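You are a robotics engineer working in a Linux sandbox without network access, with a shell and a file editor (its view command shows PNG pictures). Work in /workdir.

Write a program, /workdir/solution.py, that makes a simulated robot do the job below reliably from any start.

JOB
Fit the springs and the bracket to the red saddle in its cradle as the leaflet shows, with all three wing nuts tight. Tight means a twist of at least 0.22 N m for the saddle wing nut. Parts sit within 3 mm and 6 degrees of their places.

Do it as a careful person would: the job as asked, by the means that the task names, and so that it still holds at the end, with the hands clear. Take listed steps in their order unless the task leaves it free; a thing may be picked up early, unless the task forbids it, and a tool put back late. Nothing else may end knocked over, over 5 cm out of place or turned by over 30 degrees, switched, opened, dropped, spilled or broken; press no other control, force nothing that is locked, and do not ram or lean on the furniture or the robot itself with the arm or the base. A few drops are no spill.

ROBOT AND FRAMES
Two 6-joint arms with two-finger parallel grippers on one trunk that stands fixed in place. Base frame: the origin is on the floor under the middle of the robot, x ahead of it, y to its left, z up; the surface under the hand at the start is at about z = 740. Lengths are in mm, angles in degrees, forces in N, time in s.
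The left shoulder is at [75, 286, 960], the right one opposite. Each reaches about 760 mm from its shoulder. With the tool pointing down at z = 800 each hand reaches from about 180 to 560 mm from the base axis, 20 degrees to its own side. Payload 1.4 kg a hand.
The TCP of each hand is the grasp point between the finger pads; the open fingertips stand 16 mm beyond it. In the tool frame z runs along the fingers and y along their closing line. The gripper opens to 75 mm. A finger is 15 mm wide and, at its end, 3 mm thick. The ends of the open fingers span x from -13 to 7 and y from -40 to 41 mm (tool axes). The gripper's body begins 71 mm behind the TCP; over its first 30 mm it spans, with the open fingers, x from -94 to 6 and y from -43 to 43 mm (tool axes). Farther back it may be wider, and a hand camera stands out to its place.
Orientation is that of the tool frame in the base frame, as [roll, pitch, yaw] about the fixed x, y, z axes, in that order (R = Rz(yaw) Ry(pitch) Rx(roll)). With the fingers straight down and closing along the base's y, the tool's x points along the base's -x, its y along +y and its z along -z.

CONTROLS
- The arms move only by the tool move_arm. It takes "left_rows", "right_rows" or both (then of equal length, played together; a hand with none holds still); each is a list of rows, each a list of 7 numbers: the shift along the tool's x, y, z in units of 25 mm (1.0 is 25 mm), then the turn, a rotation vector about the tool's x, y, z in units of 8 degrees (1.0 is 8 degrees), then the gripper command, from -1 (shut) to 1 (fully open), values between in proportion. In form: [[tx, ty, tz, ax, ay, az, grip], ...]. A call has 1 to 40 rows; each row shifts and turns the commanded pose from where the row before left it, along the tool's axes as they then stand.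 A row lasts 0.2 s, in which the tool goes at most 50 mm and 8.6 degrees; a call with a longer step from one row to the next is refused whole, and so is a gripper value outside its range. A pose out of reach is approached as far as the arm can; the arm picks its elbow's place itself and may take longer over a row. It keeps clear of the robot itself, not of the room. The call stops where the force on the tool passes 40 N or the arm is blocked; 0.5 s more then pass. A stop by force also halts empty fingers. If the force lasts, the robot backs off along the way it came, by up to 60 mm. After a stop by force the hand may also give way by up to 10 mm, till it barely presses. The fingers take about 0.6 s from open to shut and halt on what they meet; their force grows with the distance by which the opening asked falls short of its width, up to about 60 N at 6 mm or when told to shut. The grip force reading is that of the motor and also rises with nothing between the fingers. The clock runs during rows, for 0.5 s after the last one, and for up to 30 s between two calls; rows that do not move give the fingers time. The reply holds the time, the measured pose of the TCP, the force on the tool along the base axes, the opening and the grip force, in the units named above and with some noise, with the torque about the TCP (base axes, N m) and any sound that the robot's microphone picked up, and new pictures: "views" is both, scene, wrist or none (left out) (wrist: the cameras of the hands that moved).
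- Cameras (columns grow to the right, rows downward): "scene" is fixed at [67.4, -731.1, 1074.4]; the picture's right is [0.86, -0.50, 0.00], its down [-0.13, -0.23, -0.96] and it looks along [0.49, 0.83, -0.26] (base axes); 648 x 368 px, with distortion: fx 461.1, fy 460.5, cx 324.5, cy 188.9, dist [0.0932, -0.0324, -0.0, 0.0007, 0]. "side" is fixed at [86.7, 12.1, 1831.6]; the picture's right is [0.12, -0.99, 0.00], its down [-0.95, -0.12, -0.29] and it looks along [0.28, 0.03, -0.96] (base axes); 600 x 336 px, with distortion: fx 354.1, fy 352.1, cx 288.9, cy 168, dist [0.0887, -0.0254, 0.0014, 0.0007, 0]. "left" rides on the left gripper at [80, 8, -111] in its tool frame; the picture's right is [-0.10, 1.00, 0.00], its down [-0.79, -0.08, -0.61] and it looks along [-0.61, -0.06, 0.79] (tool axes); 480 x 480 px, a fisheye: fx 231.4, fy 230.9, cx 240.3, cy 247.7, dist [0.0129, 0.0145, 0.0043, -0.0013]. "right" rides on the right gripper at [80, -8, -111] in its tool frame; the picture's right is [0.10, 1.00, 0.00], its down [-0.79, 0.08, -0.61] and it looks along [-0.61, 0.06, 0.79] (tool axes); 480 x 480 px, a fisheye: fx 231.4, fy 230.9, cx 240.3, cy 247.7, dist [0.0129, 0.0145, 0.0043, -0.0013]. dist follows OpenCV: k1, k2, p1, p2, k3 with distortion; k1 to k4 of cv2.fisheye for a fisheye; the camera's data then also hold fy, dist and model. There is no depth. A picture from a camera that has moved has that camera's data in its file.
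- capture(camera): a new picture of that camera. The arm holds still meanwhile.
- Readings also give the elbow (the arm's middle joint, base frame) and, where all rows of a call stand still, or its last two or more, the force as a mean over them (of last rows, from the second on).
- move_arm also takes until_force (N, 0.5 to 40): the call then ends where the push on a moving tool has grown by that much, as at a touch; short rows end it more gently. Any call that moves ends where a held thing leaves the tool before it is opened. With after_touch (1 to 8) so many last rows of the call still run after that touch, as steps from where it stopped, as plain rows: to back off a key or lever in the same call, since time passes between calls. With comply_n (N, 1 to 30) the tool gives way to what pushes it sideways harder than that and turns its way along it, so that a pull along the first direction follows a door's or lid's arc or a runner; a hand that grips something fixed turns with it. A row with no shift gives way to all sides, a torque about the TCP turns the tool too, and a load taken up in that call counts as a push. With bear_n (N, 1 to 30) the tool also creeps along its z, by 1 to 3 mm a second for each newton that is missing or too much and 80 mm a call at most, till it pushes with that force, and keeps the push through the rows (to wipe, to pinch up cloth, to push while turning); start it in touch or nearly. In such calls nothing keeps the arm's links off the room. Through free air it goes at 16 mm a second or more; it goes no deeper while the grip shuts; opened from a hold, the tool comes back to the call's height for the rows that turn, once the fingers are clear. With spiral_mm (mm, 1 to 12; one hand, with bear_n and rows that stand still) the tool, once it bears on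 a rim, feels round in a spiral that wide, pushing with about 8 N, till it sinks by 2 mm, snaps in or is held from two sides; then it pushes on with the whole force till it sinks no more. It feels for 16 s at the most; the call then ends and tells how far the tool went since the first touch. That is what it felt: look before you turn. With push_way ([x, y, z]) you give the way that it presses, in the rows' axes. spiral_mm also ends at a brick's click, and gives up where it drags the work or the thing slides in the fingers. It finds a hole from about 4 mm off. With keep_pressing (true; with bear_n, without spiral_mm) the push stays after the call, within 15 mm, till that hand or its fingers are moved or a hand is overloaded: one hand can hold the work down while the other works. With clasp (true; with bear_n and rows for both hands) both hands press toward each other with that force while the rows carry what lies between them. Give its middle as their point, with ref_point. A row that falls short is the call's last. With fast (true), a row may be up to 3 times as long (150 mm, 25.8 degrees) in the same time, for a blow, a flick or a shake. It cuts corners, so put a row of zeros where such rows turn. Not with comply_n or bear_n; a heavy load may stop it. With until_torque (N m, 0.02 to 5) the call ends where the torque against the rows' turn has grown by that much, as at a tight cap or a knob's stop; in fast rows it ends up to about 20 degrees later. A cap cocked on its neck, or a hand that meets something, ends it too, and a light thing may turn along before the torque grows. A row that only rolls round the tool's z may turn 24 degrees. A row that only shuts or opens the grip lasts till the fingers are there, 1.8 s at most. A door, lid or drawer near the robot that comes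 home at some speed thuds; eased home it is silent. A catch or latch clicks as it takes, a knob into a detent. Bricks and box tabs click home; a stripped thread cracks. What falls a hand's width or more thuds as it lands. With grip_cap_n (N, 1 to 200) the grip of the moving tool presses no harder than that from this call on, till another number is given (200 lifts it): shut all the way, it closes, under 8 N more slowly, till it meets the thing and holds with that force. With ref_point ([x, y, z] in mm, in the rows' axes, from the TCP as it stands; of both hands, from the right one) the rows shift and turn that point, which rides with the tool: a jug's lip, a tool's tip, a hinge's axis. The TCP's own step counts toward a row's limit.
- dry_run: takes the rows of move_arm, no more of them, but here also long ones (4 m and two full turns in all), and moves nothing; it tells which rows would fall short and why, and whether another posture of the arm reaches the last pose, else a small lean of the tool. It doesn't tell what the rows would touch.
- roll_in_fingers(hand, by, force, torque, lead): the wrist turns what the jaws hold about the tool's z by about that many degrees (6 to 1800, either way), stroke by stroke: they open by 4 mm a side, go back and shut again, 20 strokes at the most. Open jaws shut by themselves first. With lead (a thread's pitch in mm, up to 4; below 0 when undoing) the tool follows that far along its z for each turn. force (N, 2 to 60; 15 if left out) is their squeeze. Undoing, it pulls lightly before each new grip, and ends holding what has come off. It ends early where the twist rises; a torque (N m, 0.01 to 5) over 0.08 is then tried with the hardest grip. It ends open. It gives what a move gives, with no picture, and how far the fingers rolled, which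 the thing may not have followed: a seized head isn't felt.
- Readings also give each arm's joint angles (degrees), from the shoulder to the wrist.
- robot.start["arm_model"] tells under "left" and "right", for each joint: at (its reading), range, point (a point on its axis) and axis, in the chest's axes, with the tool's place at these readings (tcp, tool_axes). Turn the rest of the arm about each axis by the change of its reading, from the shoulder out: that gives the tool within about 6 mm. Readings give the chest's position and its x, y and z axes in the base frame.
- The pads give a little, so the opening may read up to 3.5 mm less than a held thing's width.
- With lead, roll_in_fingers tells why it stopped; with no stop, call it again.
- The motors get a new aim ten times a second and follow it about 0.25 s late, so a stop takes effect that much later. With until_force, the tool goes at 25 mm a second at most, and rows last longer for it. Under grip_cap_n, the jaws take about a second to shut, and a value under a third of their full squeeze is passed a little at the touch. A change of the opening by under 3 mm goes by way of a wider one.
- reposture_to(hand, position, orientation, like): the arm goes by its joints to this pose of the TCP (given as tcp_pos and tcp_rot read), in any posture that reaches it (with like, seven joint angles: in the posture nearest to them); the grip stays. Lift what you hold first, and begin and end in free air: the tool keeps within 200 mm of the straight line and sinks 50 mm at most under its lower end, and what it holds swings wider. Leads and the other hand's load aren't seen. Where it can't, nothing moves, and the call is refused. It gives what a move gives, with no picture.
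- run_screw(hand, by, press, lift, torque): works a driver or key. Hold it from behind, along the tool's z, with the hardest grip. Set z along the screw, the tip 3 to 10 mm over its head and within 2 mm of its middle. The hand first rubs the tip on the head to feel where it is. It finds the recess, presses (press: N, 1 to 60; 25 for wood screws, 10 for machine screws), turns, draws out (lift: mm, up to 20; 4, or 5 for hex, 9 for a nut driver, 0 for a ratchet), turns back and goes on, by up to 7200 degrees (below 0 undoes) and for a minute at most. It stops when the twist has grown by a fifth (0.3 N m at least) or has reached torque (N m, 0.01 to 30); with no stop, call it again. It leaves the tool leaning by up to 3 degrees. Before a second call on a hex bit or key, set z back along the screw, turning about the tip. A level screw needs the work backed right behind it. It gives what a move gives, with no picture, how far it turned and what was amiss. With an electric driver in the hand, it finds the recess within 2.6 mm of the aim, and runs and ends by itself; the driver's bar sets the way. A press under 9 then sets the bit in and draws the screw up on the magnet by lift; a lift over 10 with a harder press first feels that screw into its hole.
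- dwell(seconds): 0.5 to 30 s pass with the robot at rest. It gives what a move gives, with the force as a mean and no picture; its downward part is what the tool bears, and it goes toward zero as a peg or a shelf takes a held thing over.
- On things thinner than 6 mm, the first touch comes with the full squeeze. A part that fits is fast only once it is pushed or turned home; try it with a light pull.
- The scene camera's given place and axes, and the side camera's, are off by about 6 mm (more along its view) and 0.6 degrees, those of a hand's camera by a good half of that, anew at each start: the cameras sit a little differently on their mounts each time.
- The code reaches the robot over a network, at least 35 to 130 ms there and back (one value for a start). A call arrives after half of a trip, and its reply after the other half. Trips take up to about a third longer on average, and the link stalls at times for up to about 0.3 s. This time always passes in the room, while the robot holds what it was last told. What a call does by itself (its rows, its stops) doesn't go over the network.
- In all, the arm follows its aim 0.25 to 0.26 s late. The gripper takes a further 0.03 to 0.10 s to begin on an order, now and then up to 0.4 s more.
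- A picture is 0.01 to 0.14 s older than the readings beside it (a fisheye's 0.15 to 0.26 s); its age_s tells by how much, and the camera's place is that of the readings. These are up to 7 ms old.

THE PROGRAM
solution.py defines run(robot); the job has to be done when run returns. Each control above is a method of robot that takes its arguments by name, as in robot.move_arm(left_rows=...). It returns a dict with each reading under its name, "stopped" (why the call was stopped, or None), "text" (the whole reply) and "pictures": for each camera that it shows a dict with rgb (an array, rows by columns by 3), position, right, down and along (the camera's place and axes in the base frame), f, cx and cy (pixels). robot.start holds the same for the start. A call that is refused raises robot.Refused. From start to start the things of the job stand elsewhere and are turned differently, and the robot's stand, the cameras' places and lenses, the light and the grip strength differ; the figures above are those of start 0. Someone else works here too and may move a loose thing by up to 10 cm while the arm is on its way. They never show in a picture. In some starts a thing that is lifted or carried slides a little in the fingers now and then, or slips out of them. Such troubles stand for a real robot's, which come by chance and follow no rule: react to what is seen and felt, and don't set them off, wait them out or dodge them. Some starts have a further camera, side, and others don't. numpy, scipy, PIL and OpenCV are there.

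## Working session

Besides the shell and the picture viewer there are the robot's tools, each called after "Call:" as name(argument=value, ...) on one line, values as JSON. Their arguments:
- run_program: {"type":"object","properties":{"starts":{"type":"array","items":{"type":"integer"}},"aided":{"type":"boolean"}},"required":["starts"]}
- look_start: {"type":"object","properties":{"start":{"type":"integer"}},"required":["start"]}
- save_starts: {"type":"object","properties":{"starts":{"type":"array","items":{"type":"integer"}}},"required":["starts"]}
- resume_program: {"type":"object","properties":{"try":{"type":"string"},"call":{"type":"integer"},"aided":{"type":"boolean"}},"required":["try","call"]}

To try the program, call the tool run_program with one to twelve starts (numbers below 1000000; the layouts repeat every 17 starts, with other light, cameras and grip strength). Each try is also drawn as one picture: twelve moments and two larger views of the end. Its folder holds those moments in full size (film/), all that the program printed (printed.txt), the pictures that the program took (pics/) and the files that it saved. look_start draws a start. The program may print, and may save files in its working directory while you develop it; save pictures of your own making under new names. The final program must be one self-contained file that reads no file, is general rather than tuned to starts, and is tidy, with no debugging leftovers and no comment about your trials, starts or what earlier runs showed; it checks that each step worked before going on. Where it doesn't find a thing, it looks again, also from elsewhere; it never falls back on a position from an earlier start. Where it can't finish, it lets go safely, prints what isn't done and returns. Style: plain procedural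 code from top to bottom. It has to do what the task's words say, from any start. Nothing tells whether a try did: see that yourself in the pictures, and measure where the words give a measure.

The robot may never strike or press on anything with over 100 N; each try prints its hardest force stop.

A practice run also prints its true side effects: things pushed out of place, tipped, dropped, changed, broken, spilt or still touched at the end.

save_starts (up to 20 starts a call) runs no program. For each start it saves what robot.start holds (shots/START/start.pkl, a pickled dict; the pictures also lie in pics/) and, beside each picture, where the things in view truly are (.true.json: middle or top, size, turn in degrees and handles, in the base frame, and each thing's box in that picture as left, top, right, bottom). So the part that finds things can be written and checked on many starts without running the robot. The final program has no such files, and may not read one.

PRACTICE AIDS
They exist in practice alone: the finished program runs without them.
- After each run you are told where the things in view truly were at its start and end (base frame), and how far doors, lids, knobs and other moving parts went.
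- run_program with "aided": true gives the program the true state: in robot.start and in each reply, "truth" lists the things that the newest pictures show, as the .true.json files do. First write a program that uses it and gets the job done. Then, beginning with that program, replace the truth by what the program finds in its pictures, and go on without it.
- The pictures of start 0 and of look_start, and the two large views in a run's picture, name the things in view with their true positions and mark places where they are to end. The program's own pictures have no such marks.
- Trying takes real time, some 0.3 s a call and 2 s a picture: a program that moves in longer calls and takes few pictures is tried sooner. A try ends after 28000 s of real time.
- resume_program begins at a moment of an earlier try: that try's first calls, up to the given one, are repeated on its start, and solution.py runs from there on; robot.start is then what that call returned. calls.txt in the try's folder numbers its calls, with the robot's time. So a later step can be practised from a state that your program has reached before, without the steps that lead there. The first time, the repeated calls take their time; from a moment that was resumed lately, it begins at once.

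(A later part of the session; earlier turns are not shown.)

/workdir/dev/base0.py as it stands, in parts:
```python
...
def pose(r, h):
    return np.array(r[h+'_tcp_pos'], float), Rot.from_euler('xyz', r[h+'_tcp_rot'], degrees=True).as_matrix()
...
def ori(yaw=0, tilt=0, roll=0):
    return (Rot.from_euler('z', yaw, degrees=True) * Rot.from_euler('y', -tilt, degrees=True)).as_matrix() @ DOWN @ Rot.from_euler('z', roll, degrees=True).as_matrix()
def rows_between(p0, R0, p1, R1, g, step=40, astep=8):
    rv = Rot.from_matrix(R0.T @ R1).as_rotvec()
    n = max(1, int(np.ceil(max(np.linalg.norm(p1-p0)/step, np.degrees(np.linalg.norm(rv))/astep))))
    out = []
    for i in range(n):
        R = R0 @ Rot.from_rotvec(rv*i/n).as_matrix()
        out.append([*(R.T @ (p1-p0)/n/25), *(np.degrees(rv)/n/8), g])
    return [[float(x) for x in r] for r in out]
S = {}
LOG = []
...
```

```bash
cd /workdir; ls runs/*/ runs/*/pics | head -70; head -c 6000 runs/002_start0/printed.txt | tail -c 3500; head -20 runs/002_start0/calls.txt
cat > dev/mont.py <<'E'
import sys,cv2,numpy as np
# usage: mont.py out cols scale [crop=x0,y0,x1,y1] [rot] files...
out,cols,sc=sys.argv[1],int(sys.argv[2]),float(sys.argv[3]); fs=sys.argv[4:]
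crop=None;rot=False
if fs[0].startswith('crop='): crop=[int(x) for x in fs[0][5:].split(',')]; fs=fs[1:]
if fs[0]=='rot': rot=True; fs=fs[1:]
ims=[]
for f in fs:
    im=cv2.imread(f)
    if crop: im=im[crop[1]:crop[3],crop[0]:crop[2]]
    if rot: im=im[::-1,::-1]
    im=cv2.resize(im,None,fx=sc,fy=sc,interpolation=cv2.INTER_CUBIC)
    if ims and im.shape!=ims[0].shape: im=cv2.resize(im,ims[0].shape[1::-1])
    cv2.putText(im,f.split('/')[-1][:-4],(4,14),0,0.5,(0,255,255),1); ims.append(im)
while len(ims)%cols: ims.append(ims[0]*0)
cv2.imwrite(out,np.vstack([np.hstack(ims[i:i+cols]) for i in range(0,len(ims),cols)]))
E
python3 dev/mont.py tmp/a.png 2 2 rot $(ls runs/002_start0/pics/*left.png | sed -n '2p;5,7p')
```

```text
runs/002_start0/:
calls.txt
film
film.png
log.pkl
pics
printed.txt
solution.py

runs/002_start0/pics:
000_left.json
000_left.png
000_right.json
000_right.png
000_scene.json
000_scene.png
000_side.json
000_side.png
006_left.json
006_left.png
008_left.json
008_left.png
010_left.json
010_left.png
012_left.json
012_left.png
014_left.json
014_left.png
017_left.json
017_left.png
019_left.json
019_left.png
021_left.json
021_left.png
023_left.json
023_left.png
026_left.json
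026_left.png
028_right.json
028_right.png
030_right.json
030_right.png
032_right.json
032_right.png
035_right.json
035_right.png
037_right.json
037_right.png
039_right.json
039_right.png
041_right.json
041_right.png
cp_rot: [-179.6, -0.1, 179.8]
left_wrist_force: [-0.2, 0.5, 0.5]
left_mean force: [-0.19, -0.07, 0.37]
left_wrist_torque: [-0.04, -0.02, 0.01]
left_gripper_width: 75.0
left_grip_force: 0.0
left_joint angles: [43.1, 15.4, 0.0, 79.5, 84.9, 89.6, 42.8]
left_elbow: [126.2, 239.0, 1215.1]
right_tcp_pos: [307.6, -245.5, 1017.0]
right_tcp_rot: [179.6, -0.2, -180.0]
right_wrist_force: [-0.7, -0.2, 0.2]
right_mean force: [0.32, 0.01, 0.1]
right_wrist_torque: [-0.04, 0.01, 0.0]
right_gripper_width: 75.0
right_grip_force: 0.1
right_joint angles: [10.3, 5.9, 0.0, 90.0, 84.3, 89.5, 10.3]
right_elbow: [106.0, -292.0, 1223.0]
left joints allow a turn about the tool's z of: [170.0, -70.0]
chest position: [-0.1, 0.2, 960.0]
chest axes: [[1.0, 0.0, 0.0], [0.0, 1.0, 0.0], [0.0, 0.0, 1.0]]
dict_keys(['stopped', 'text', 'clock', 'left_tcp_pos', 'left_tcp_rot', 'left_wrist_force', 'left_mean force', 'left_wrist_torque', 'left_gripper_width', 'left_grip_force', 'left_joint angles', 'left_elbow', 'right_tcp_pos', 'right_tcp_rot', 'right_wrist_force', 'right_mean force', 'right_wrist_torque', 'right_gripper_width', 'right_grip_force', 'right_joint angles', 'right_elbow', "left joints allow a turn about the tool's z of", 'chest position', 'chest axes', 'truth', 'pictures'])
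left want [600 230 950] err [-1.9  0.3 -3.3] rot err [0.18 0.8  0.18] None 5.1 [-1.5, -1.3, 0.1] [7.9, 63.0, 0.0, 16.4, 76.7, 93.4, 7.3]
left want [600 130 950] err [ 3.4 91.5 12.2] rot err [-0.45 -2.2  -0.02] None 6.0 [-1.3, 0.4, 0.1] [8.7, 61.6, 0.0, 16.2, 75.3, 93.5, 7.9]
left want [600  30 950] err [ -7.1 171.5 -17.1] rot err [ 0.1   2.3  -0.36] None 6.9 [1.2, 0.1, -0.7] [11.0, 64.8, 0.0, 15.8, 77.1, 94.2, 9.8]
left want [570  30 880] err [12.3 42.8 38.2] rot err [-1.15 -3.2  -0.28] None 8.4 [-1.2, 1.2, -0.8] [24.9, 66.4, 0.0, 17.4, 69.8, 100.4, 22.4]
left want [570 130 880] err [ -4.3   3.2 -12.4] rot err [1.   0.9  0.86] None 9.5 [1.1, -1.2, -0.7] [19.6, 51.8, 0.0, 55.9, 49.9, 99.1, 18.4]
left want [570 230 880] err [0.6 0.4 0.8] rot err [ 0.18  0.8  -0.02] None 10.8 [2.9, -0.4, 0.9] [8.2, 45.1, 0.0, 65.0, 45.9, 93.5, 7.5]
taken
dict_keys(['stopped', 'text', 'taken', 'truth', 'pictures'])
left want [450 140 900] err [0.4 3.1 4.8] rot err [ 0.19 -1.   -0.8 ] None 12.4 [-1.2, 1.0, -0.1] [20.1, 44.9, 0.0, 59.2, 75.1, 90.5, 19.3]
left want [450  20 860] err [-2.8  2.8 -2.6] rot err [0.1 1.  0.5] None 13.9 [-0.4, 0.5, -0.2] [32.6, 70.4, 0.0, 22.4, 88.2, 89.6, 33.1]
left want [400 200 860] err [ 0.4 -7.  -6. ] rot err [-0.1  0.7  0. ] None 15.6 [0.5, -0.5, 0.2] [15.4, 33.3, 0.0, 90.6, 56.8, 89.7, 15.4]
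left want [480 500 880] err [-0.3  1.1 -0.6] rot err [-0.6  0.2  0.2] None 18.1 [2.2, 1.3, -1.0] [-23.6, 65.3, 0.0, 27.2, 87.9, 89.6, -23.4]
right want [346 -79 800] err [-3.5 -2.5  0.5] rot err [0.2 0.6 0.3] None 20.2 [-0.7, -1.1, 0.2] [33.6, 36.9, 0.0, 98.0, 45.5, 89.5, 33.4]
right want [409 -56 800] err [2.2 4.6 3.2] rot err [ 0.3 -0.8 -0.3] None 21.5 [-1.6, -1.3, 0.3] [32.2, 50.9, 0.0, 71.9, 56.3, 90.1, 32.5]
right want [474 -70 800] err [ 1.2 -0.5  0.1] rot err [-0.4  0.1  0. ] None 22.7 [-0.6, -1.2, 0.9] [26.7, 67.1, 0.0, 41.8, 71.4, 90.3, 26.6]
right want [ 460 -151  800] err [-4.3 -2.6 -9.1] rot err [-0.7   1.1  -0.39] None 24.0 [3.7, 1.1, -0.9] [18.5, 53.3, 0.0, 70.7, 57.2, 90.3, 18.9]
right want [ 500 -207  830] err [ 1.6  0.9 10.2] rot err [ 0.31 -1.6   0.4 ] None 25.1 [-4.3, 0.3, -0.4] [11.0, 55.3, 0.0, 54.9, 68.1, 90.0, 10.6]
right want [ 426 -252  830] err [ 1.5  0.6 -6.8] rot err1 0.8 s move_arm
2 1.6 s move_arm
3 2.5 s move_arm
4 5.1 s move_arm
5 5.2 s capture
6 6.0 s move_arm
7 6.1 s capture
8 6.9 s move_arm
9 7.0 s capture
10 8.4 s move_arm
11 8.5 s capture
12 9.5 s move_arm
13 9.6 s capture
14 10.8 s move_arm
15 11.0 s capture
16 12.4 s move_arm
17 12.5 s capture
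18 13.9 s move_arm
19 14.0 s capture
20 15.6 s move_arm
```

View /workdir/tmp/a.png

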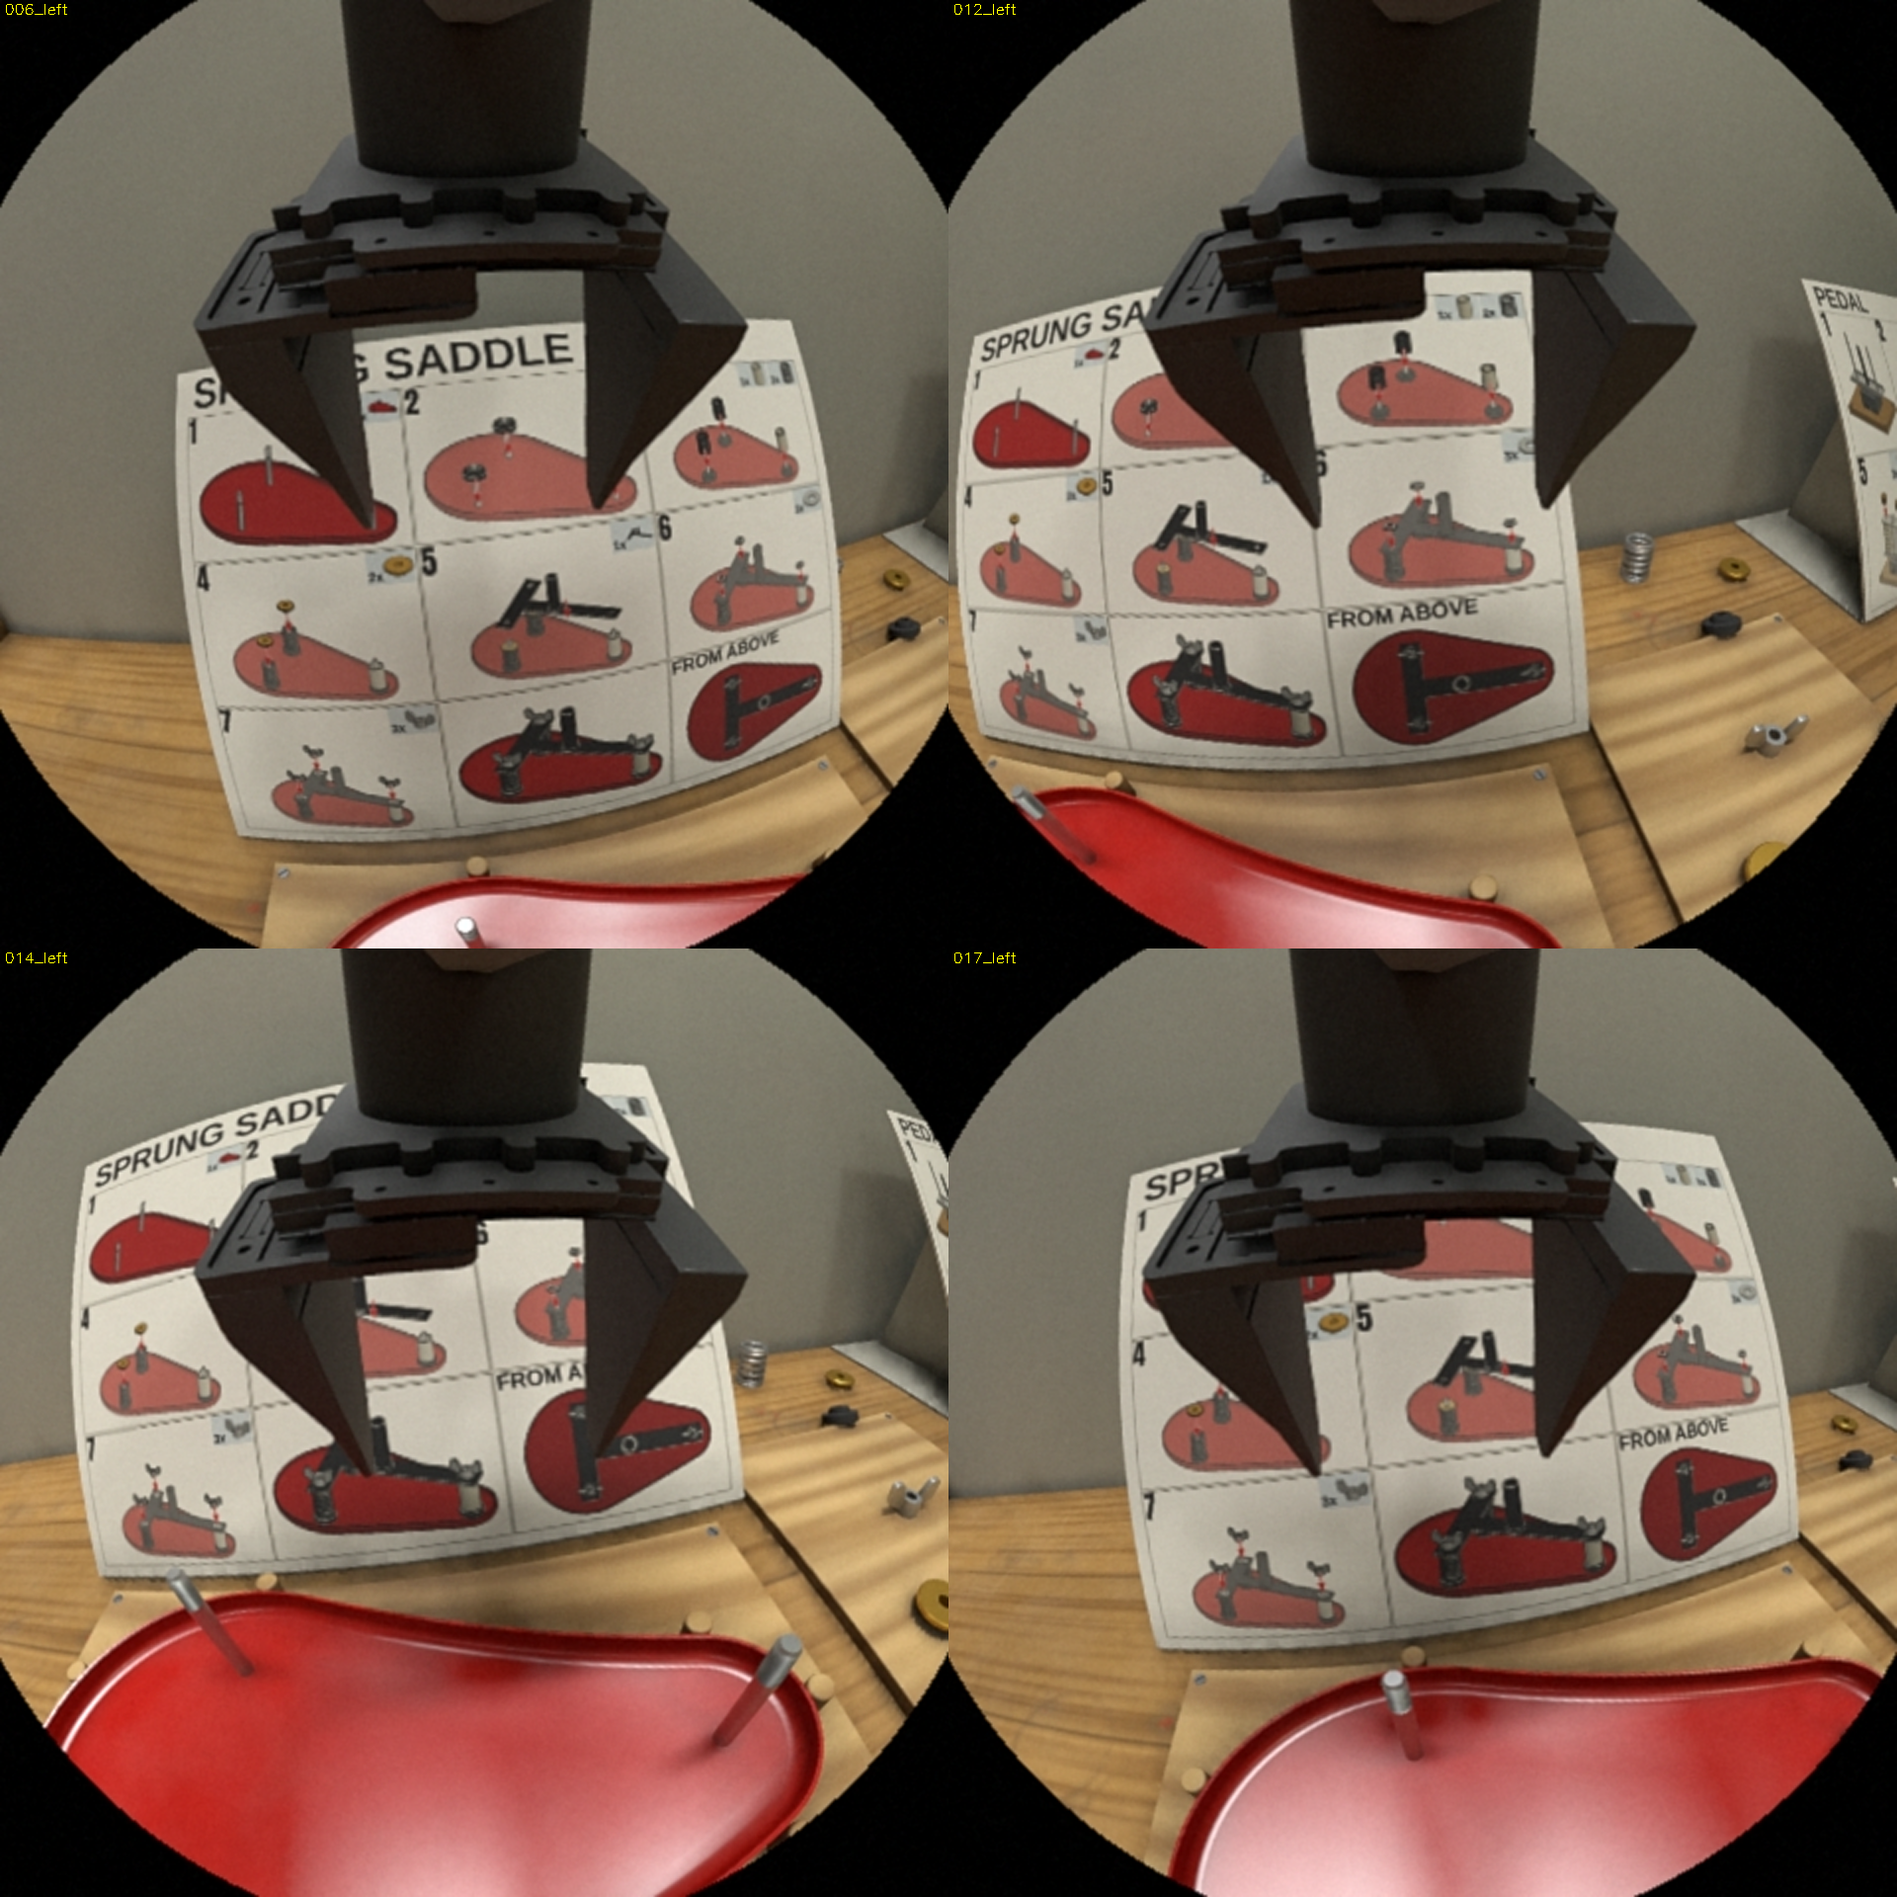

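```bash
cd /workdir; python3 dev/mont.py tmp/a.png 3 2.2 crop=90,20,390,290 rot $(ls runs/002_start0/pics/*right.png | sed -n '2,8p') runs/002_start0/pics/021_left.png runs/002_start0/pics/026_left.png; python3 -c "
import pickle
L=pickle.load(open('runs/002_start0/log.pkl','rb'))
seen=set()
for r in L:
  for t in r['truth'] if isinstance(r['truth'],list) else r['truth']['things']:
    if t['name'] not in seen: seen.add(t['name']); print(t)
"
```

```text
{'name': 'rubber pad', 'centre': [303.0, 40.0, 746.0], 'size': [32.0, 32.0, 13.0], 'yaw': 40.0, 'tilt': 0, 'foot_top_z': [740.0, 753.0]}
{'name': 'saddle washer', 'centre': [409.0, -56.0, 758.0], 'size': [22.0, 22.0, 2.0], 'yaw': -77.0, 'tilt': 0, 'foot_top_z': [757.0, 759.0]}
{'name': 'coil spring', 'centre': [426.0, -252.0, 760.0], 'size': [28.0, 28.0, 40.0], 'yaw': -111.0, 'tilt': 0, 'foot_top_z': [740.0, 780.0]}
{'name': 'spring cup', 'centre': [474.0, -70.0, 754.0], 'size': [31.0, 31.0, 10.0], 'yaw': 108.0, 'tilt': 0, 'foot_top_z': [749.0, 759.0]}
{'name': 'nose spacer', 'centre': [502.0, -207.0, 771.0], 'size': [26.0, 26.0, 43.0], 'yaw': 9.0, 'tilt': 0, 'foot_top_z': [749.0, 792.0]}
{'name': 'saddle bracket', 'centre': [487.0, 528.0, 777.0], 'size': [215.0, 148.0, 74.0], 'yaw': -97.0, 'tilt': 0, 'foot_top_z': [740.0, 814.0]}
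{'name': 'saddle wing nut', 'centre': [541.0, -117.0, 760.0], 'size': [41.0, 17.0, 23.0], 'yaw': -103.0, 'tilt': 0, 'foot_top_z': [749.0, 772.0]}
{'name': 'leaflet', 'centre': [692.0, 190.0, 873.0], 'size': [420.0, 193.0, 265.0], 'yaw': -90.0, 'tilt': 0, 'foot_top_z': [740.0, 1005.0]}
{'name': 'red saddle', 'centre': [465.0, 189.0, 789.0], 'size': [308.0, 189.0, 68.0], 'yaw': -90.0, 'tilt': 0, 'foot_top_z': [755.0, 822.0]}
{'name': 'repainted wheel', 'centre': [550.0, 690.0, 820.0], 'size': [143.0, 143.0, 38.0], 'yaw': 0.0, 'tilt': 90, 'foot_top_z': [740.0, 900.0]}
{'name': 'linch pin', 'centre': [400.0, 665.0, 772.0], 'size': [9.0, 9.0, 41.0], 'yaw': -90.0, 'tilt': 0, 'foot_top_z': [752.0, 793.0]}
{'name': 'pedal block', 'centre': [445.0, -335.0, 776.0], 'size': [24.0, 24.0, 72.0], 'yaw': -80.0, 'tilt': 0, 'foot_top_z': [740.0, 812.0]}
```

View /workdir/tmp/a.png

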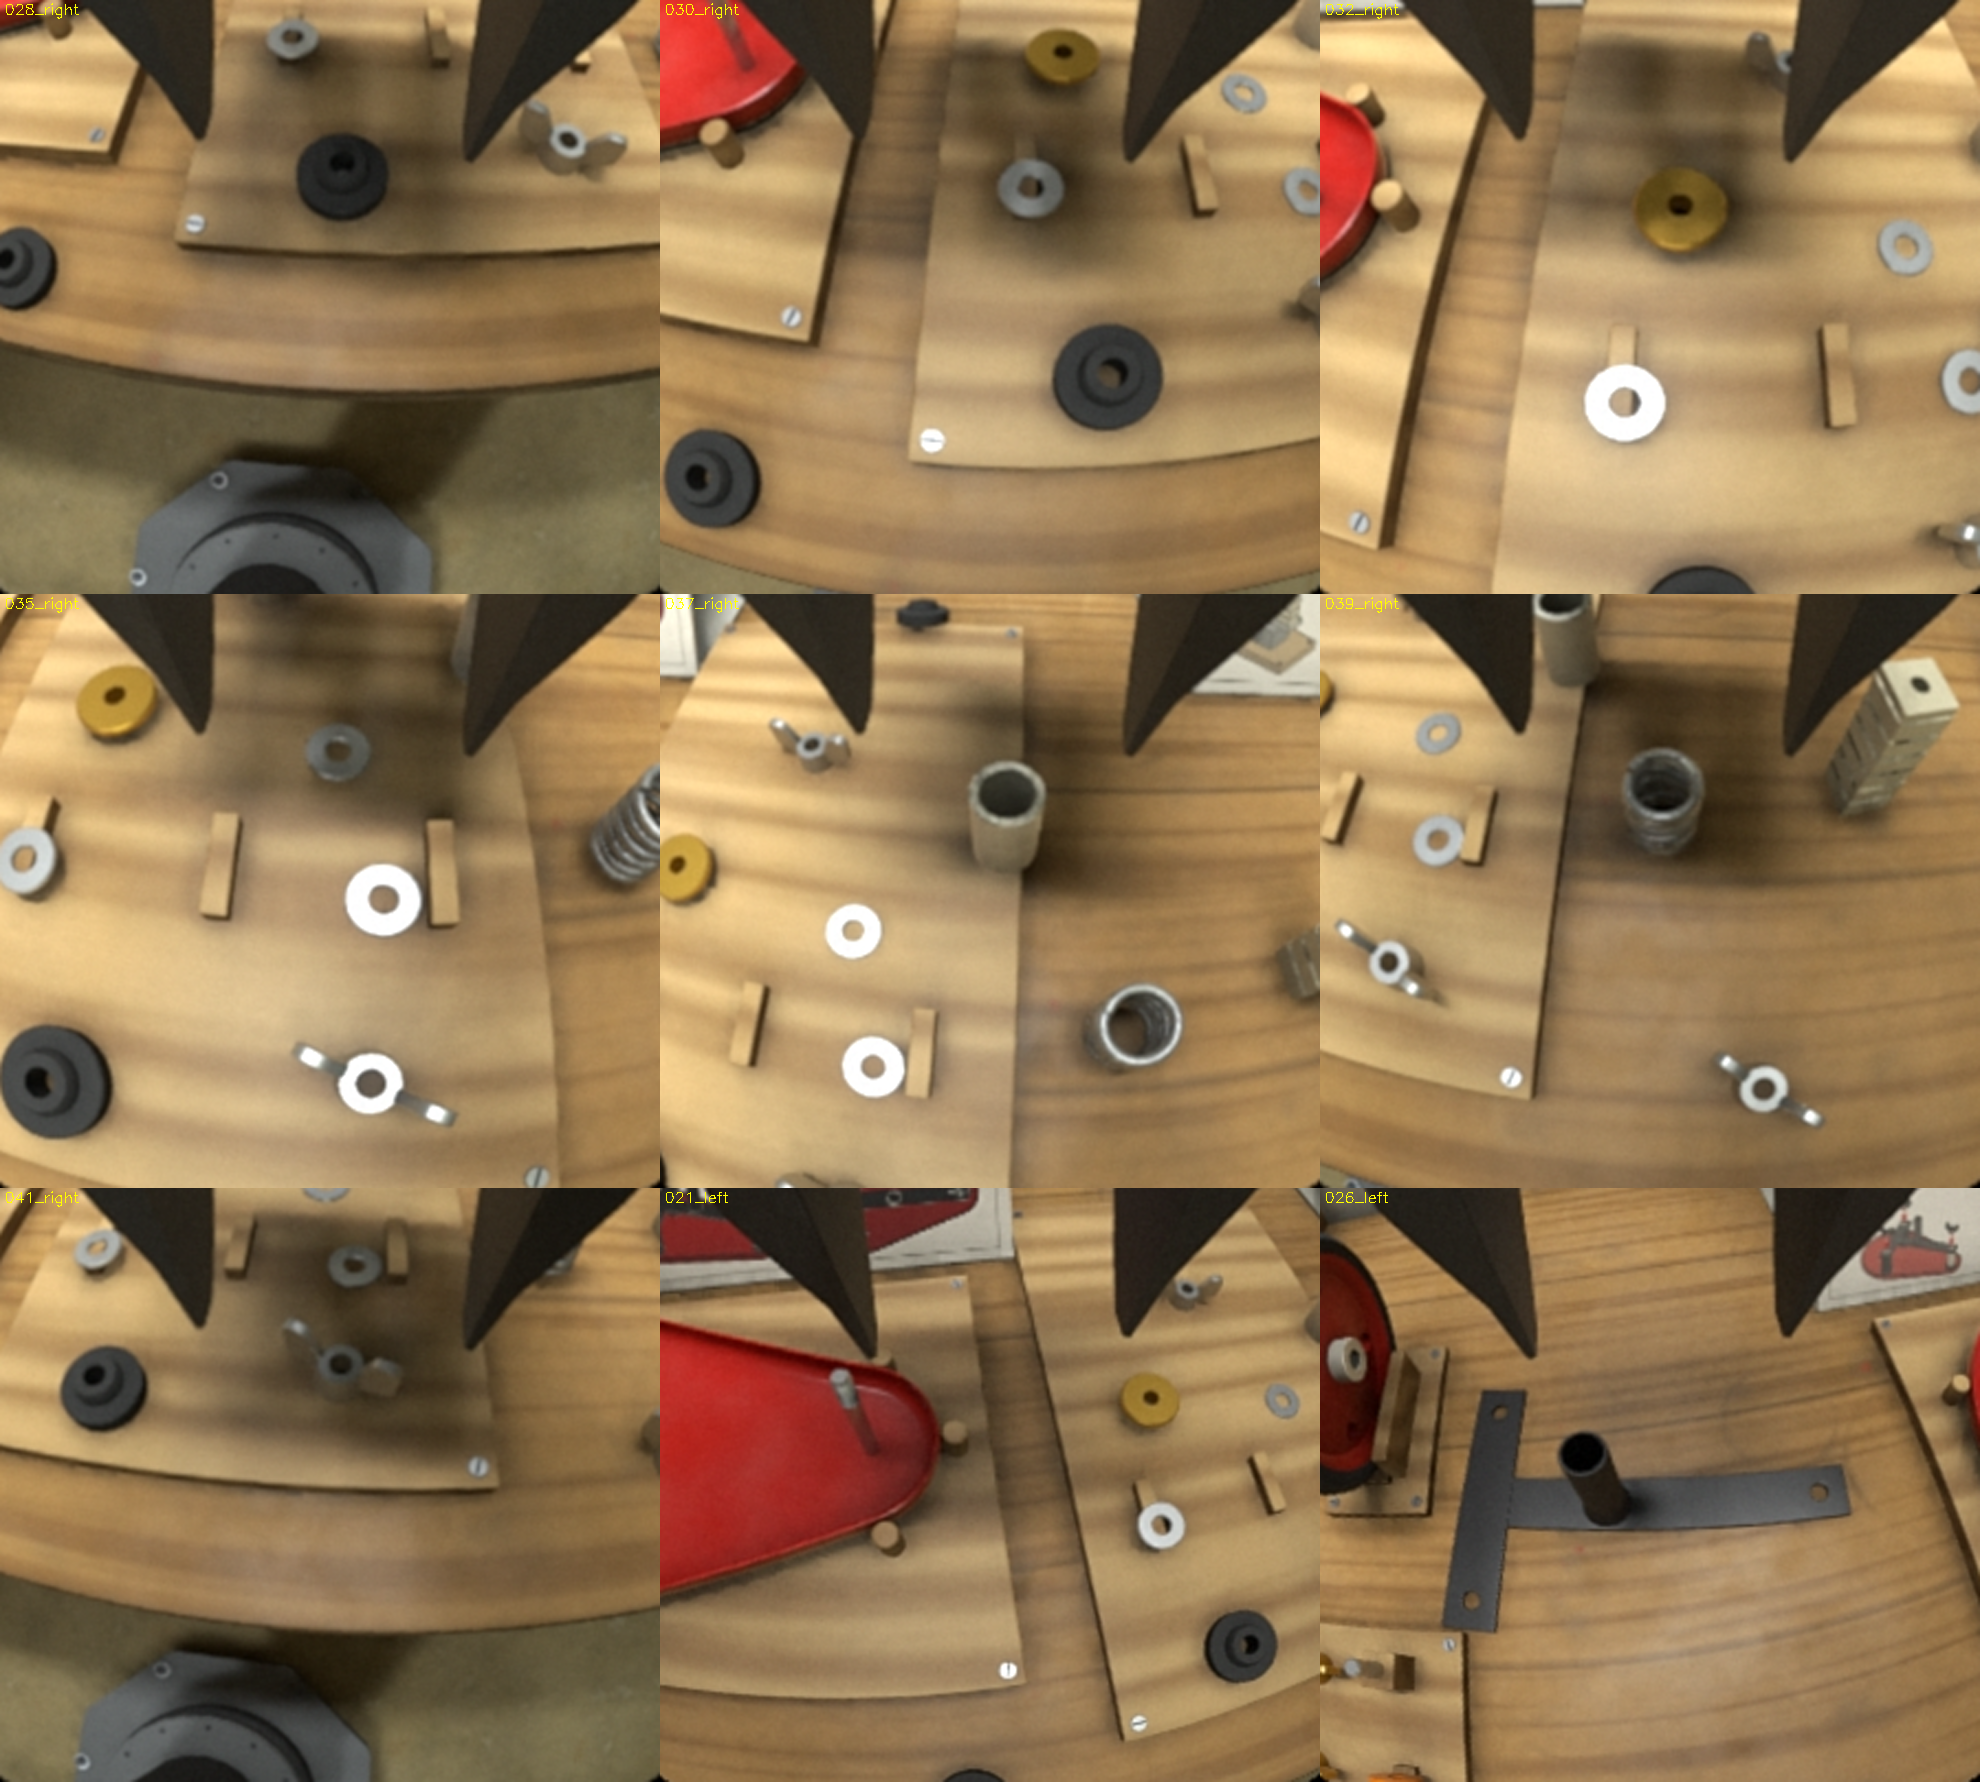

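```bash
cd /workdir
python3 - <<'E'
import pickle,numpy as np
from scipy.spatial.transform import Rotation as Rot
np.set_printoptions(suppress=True,precision=2,linewidth=200)
for s in [0,1,5]:
  st=pickle.load(open(f'shots/{s}/start.pkl','rb'))
  for h in ['left','right']:
    m=st['arm_model'][h]
    q=np.array([0,0,0,90,90,90,0.]);R=np.eye(3);t=np.zeros(3);P=[]
    for i in range(7):
        p=np.array(m['point'][i]);a=np.array(m['axis'][i])
        P.append(R@p+t)
        r=Rot.from_rotvec(a*np.radians(q[i]-m['at'][i])).as_matrix()
        t=t+R@(p-r@p);R=R@r
    print(s,h,np.array(P).round(1).tolist(),R@m['tcp']+t,(R@np.array(m['tool_axes']).T).round(4).tolist())
E
cat >> dev/base0.py <<'E'
J=[0,1,3,4,5,6]
def fk(h,q):
    m=S['model'][h];R=np.eye(3);t=np.array([0,0,960.]);P=[];A=[]
    for k,i in enumerate(J):
        p=np.array(m['point'][i]);a=np.array(m['axis'][i]);a=a/np.linalg.norm(a)
        P.append(R@p+t);A.append(R@a)
        r=cv2.Rodrigues(a*np.radians(q[k]-m['at'][i]))[0]
        t=t+R@(p-r@p);R=R@r
    return R@m['tcp']+t,R@np.array(m['tool_axes']).T,np.array(P),np.array(A)
def ik(h,p,R,q=None):
    q=np.array([0,40,70,60,90,0.]) if q is None else np.array(q,float)
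    for _ in range(40):
        p1,R1,P,A=fk(h,q)
        e=np.r_[p-p1,200*Rot.from_matrix(R@R1.T).as_rotvec()]
        Jm=np.vstack([np.cross(A,p1-P).T,200*A.T])
        d=np.linalg.solve(Jm.T@Jm+np.eye(6)*5,Jm.T@e)
        q+=np.degrees(d)*min(1,0.3/max(1e-9,abs(d).max()))
        if abs(e).max()<1e-3:break
    return q
def joints(r,h): return np.array(r[h+'_joint angles'])[J]
def init(robot):
    S['r']=robot.start;S['model']=robot.start['arm_model']
    for h in('left','right'):S[h]=pose(robot.start,h)
def cmd(robot,h,poses,g=1,tag='',**kw):
    rows=[]
    for p,R in poses:
        p=np.array(p,float)
        rows+=rows_between(*S[h],p,R,g);S[h]=(p,R)
    t=time.time()
    r=robot.move_arm(**{h+'_rows':rows},**kw);S['r']=r
    p1,R1=pose(r,h);q=joints(r,h);qc=ik(h,p,R,q)
    print(tag,h[0],p,'err',p1-p,'dq',ik(h,p1,R1,q)-qc,'F',r[h+'_wrist_force'],r['stopped'] or '',r['clock'],'%.2f'%(time.time()-t))
    r['cmd']=S[h];r['hand']=h;LOG.append(r)
    return r
E
cat dev/base0.py > solution.py; cat >> solution.py <<'E'
def run(robot):
    init(robot);h='right';print(time.time())
    A=np.array([430,-200,880.]);R=ori(15,15)
    for k in range(2):
      for d in ([60,0,0],[-60,0,0],[0,60,0],[0,-60,0],[0,0,60],[0,0,-40]):
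        cmd(robot,h,[(A+d,R)],tag='away')
        cmd(robot,h,[(A,R)],tag='back')
    cmd(robot,h,[(A,R)]*10,tag='wait')
    cmd(robot,h,[(A,R)]*30,tag='wait')
    for ax in range(3):
        for v in [1,2,3,4,5,6,8,10,12,11,10,9,8,6,4,2,0,-2,-4]:
            cmd(robot,h,[(A+np.eye(3)[ax]*v,R)],tag='step')
    q=ik(h,A,R)
    for k in range(4):
        cmd(robot,h,[(A+np.random.randn(3)*20,R)],tag='away')
        cmd(robot,h,[fk(h,q+(-1)**i*a*np.array([1,1,-1,1,1,1]))[:2] for i,a in enumerate(np.linspace(1.6,0,14))],tag='dither')
    print(time.time())
    pickle.dump(LOG,open('log.pkl','wb'))
E
```

```text
0 left [[60.0, 300.0, -40.9], [80.0, 300.0, 0.0], [80.0, 300.0, 0.0], [80.0, 300.0, 264.0], [325.0, 300.0, 324.0], [364.5, 300.0, 249.9], [325.0, 300.0, 214.7]] [281.04 300.04  83.7 ] [[-1.0, -0.0, -0.0002], [0.0, 1.0, 0.0001], [0.0001, 0.0001, -1.0]]
0 right [[60.0, -300.0, -40.9], [80.0, -300.0, 0.0], [80.0, -300.0, 0.0], [80.0, -300.0, 264.0], [325.0, -300.0, 324.0], [364.5, -300.0, 250.0], [325.0, -300.0, 214.7]] [ 281.05 -299.97   83.73] [[-1.0, -0.0, 0.0001], [0.0, 1.0, 0.0001], [-0.0001, 0.0, -1.0]]
1 left [[60.0, 300.0, -40.9], [80.0, 300.0, 0.0], [80.0, 300.0, 0.0], [80.0, 299.9, 264.0], [325.0, 300.0, 324.0], [364.5, 300.0, 250.0], [325.0, 299.9, 214.7]] [281.08 300.04  83.71] [[-1.0, -0.0, 0.0001], [0.0, 1.0, 0.0], [-0.0001, 0.0001, -1.0]]
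1 right [[60.0, -300.0, -40.9], [80.0, -300.0, -0.0], [80.0, -300.0, -0.0], [80.0, -300.0, 264.0], [325.0, -300.0, 324.0], [364.5, -300.0, 250.0], [324.9, -300.0, 214.7]] [ 281.   -299.99   83.7 ] [[-1.0, -0.0001, 0.0001], [-0.0002, 1.0, -0.0], [-0.0001, -0.0, -1.0]]
5 left [[60.0, 300.0, -40.9], [80.0, 299.9, -0.0], [80.0, 299.9, -0.0], [80.1, 300.0, 264.0], [325.0, 300.0, 324.0], [364.5, 300.0, 250.0], [325.1, 300.0, 214.7]] [281.02 300.03  83.67] [[-1.0, -0.0, 0.0], [-0.0, 1.0, -0.0], [0.0, -0.0, -1.0]]
5 right [[60.0, -300.0, -40.9], [80.0, -300.0, 0.0], [80.0, -300.0, 0.0], [80.0, -300.0, 264.0], [325.0, -300.0, 324.0], [364.5, -300.0, 250.0], [325.0, -300.0, 214.7]] [ 281.03 -300.05   83.72] [[-1.0, -0.0, -0.0001], [-0.0, 1.0, -0.0], [0.0001, -0.0, -1.0]]
```

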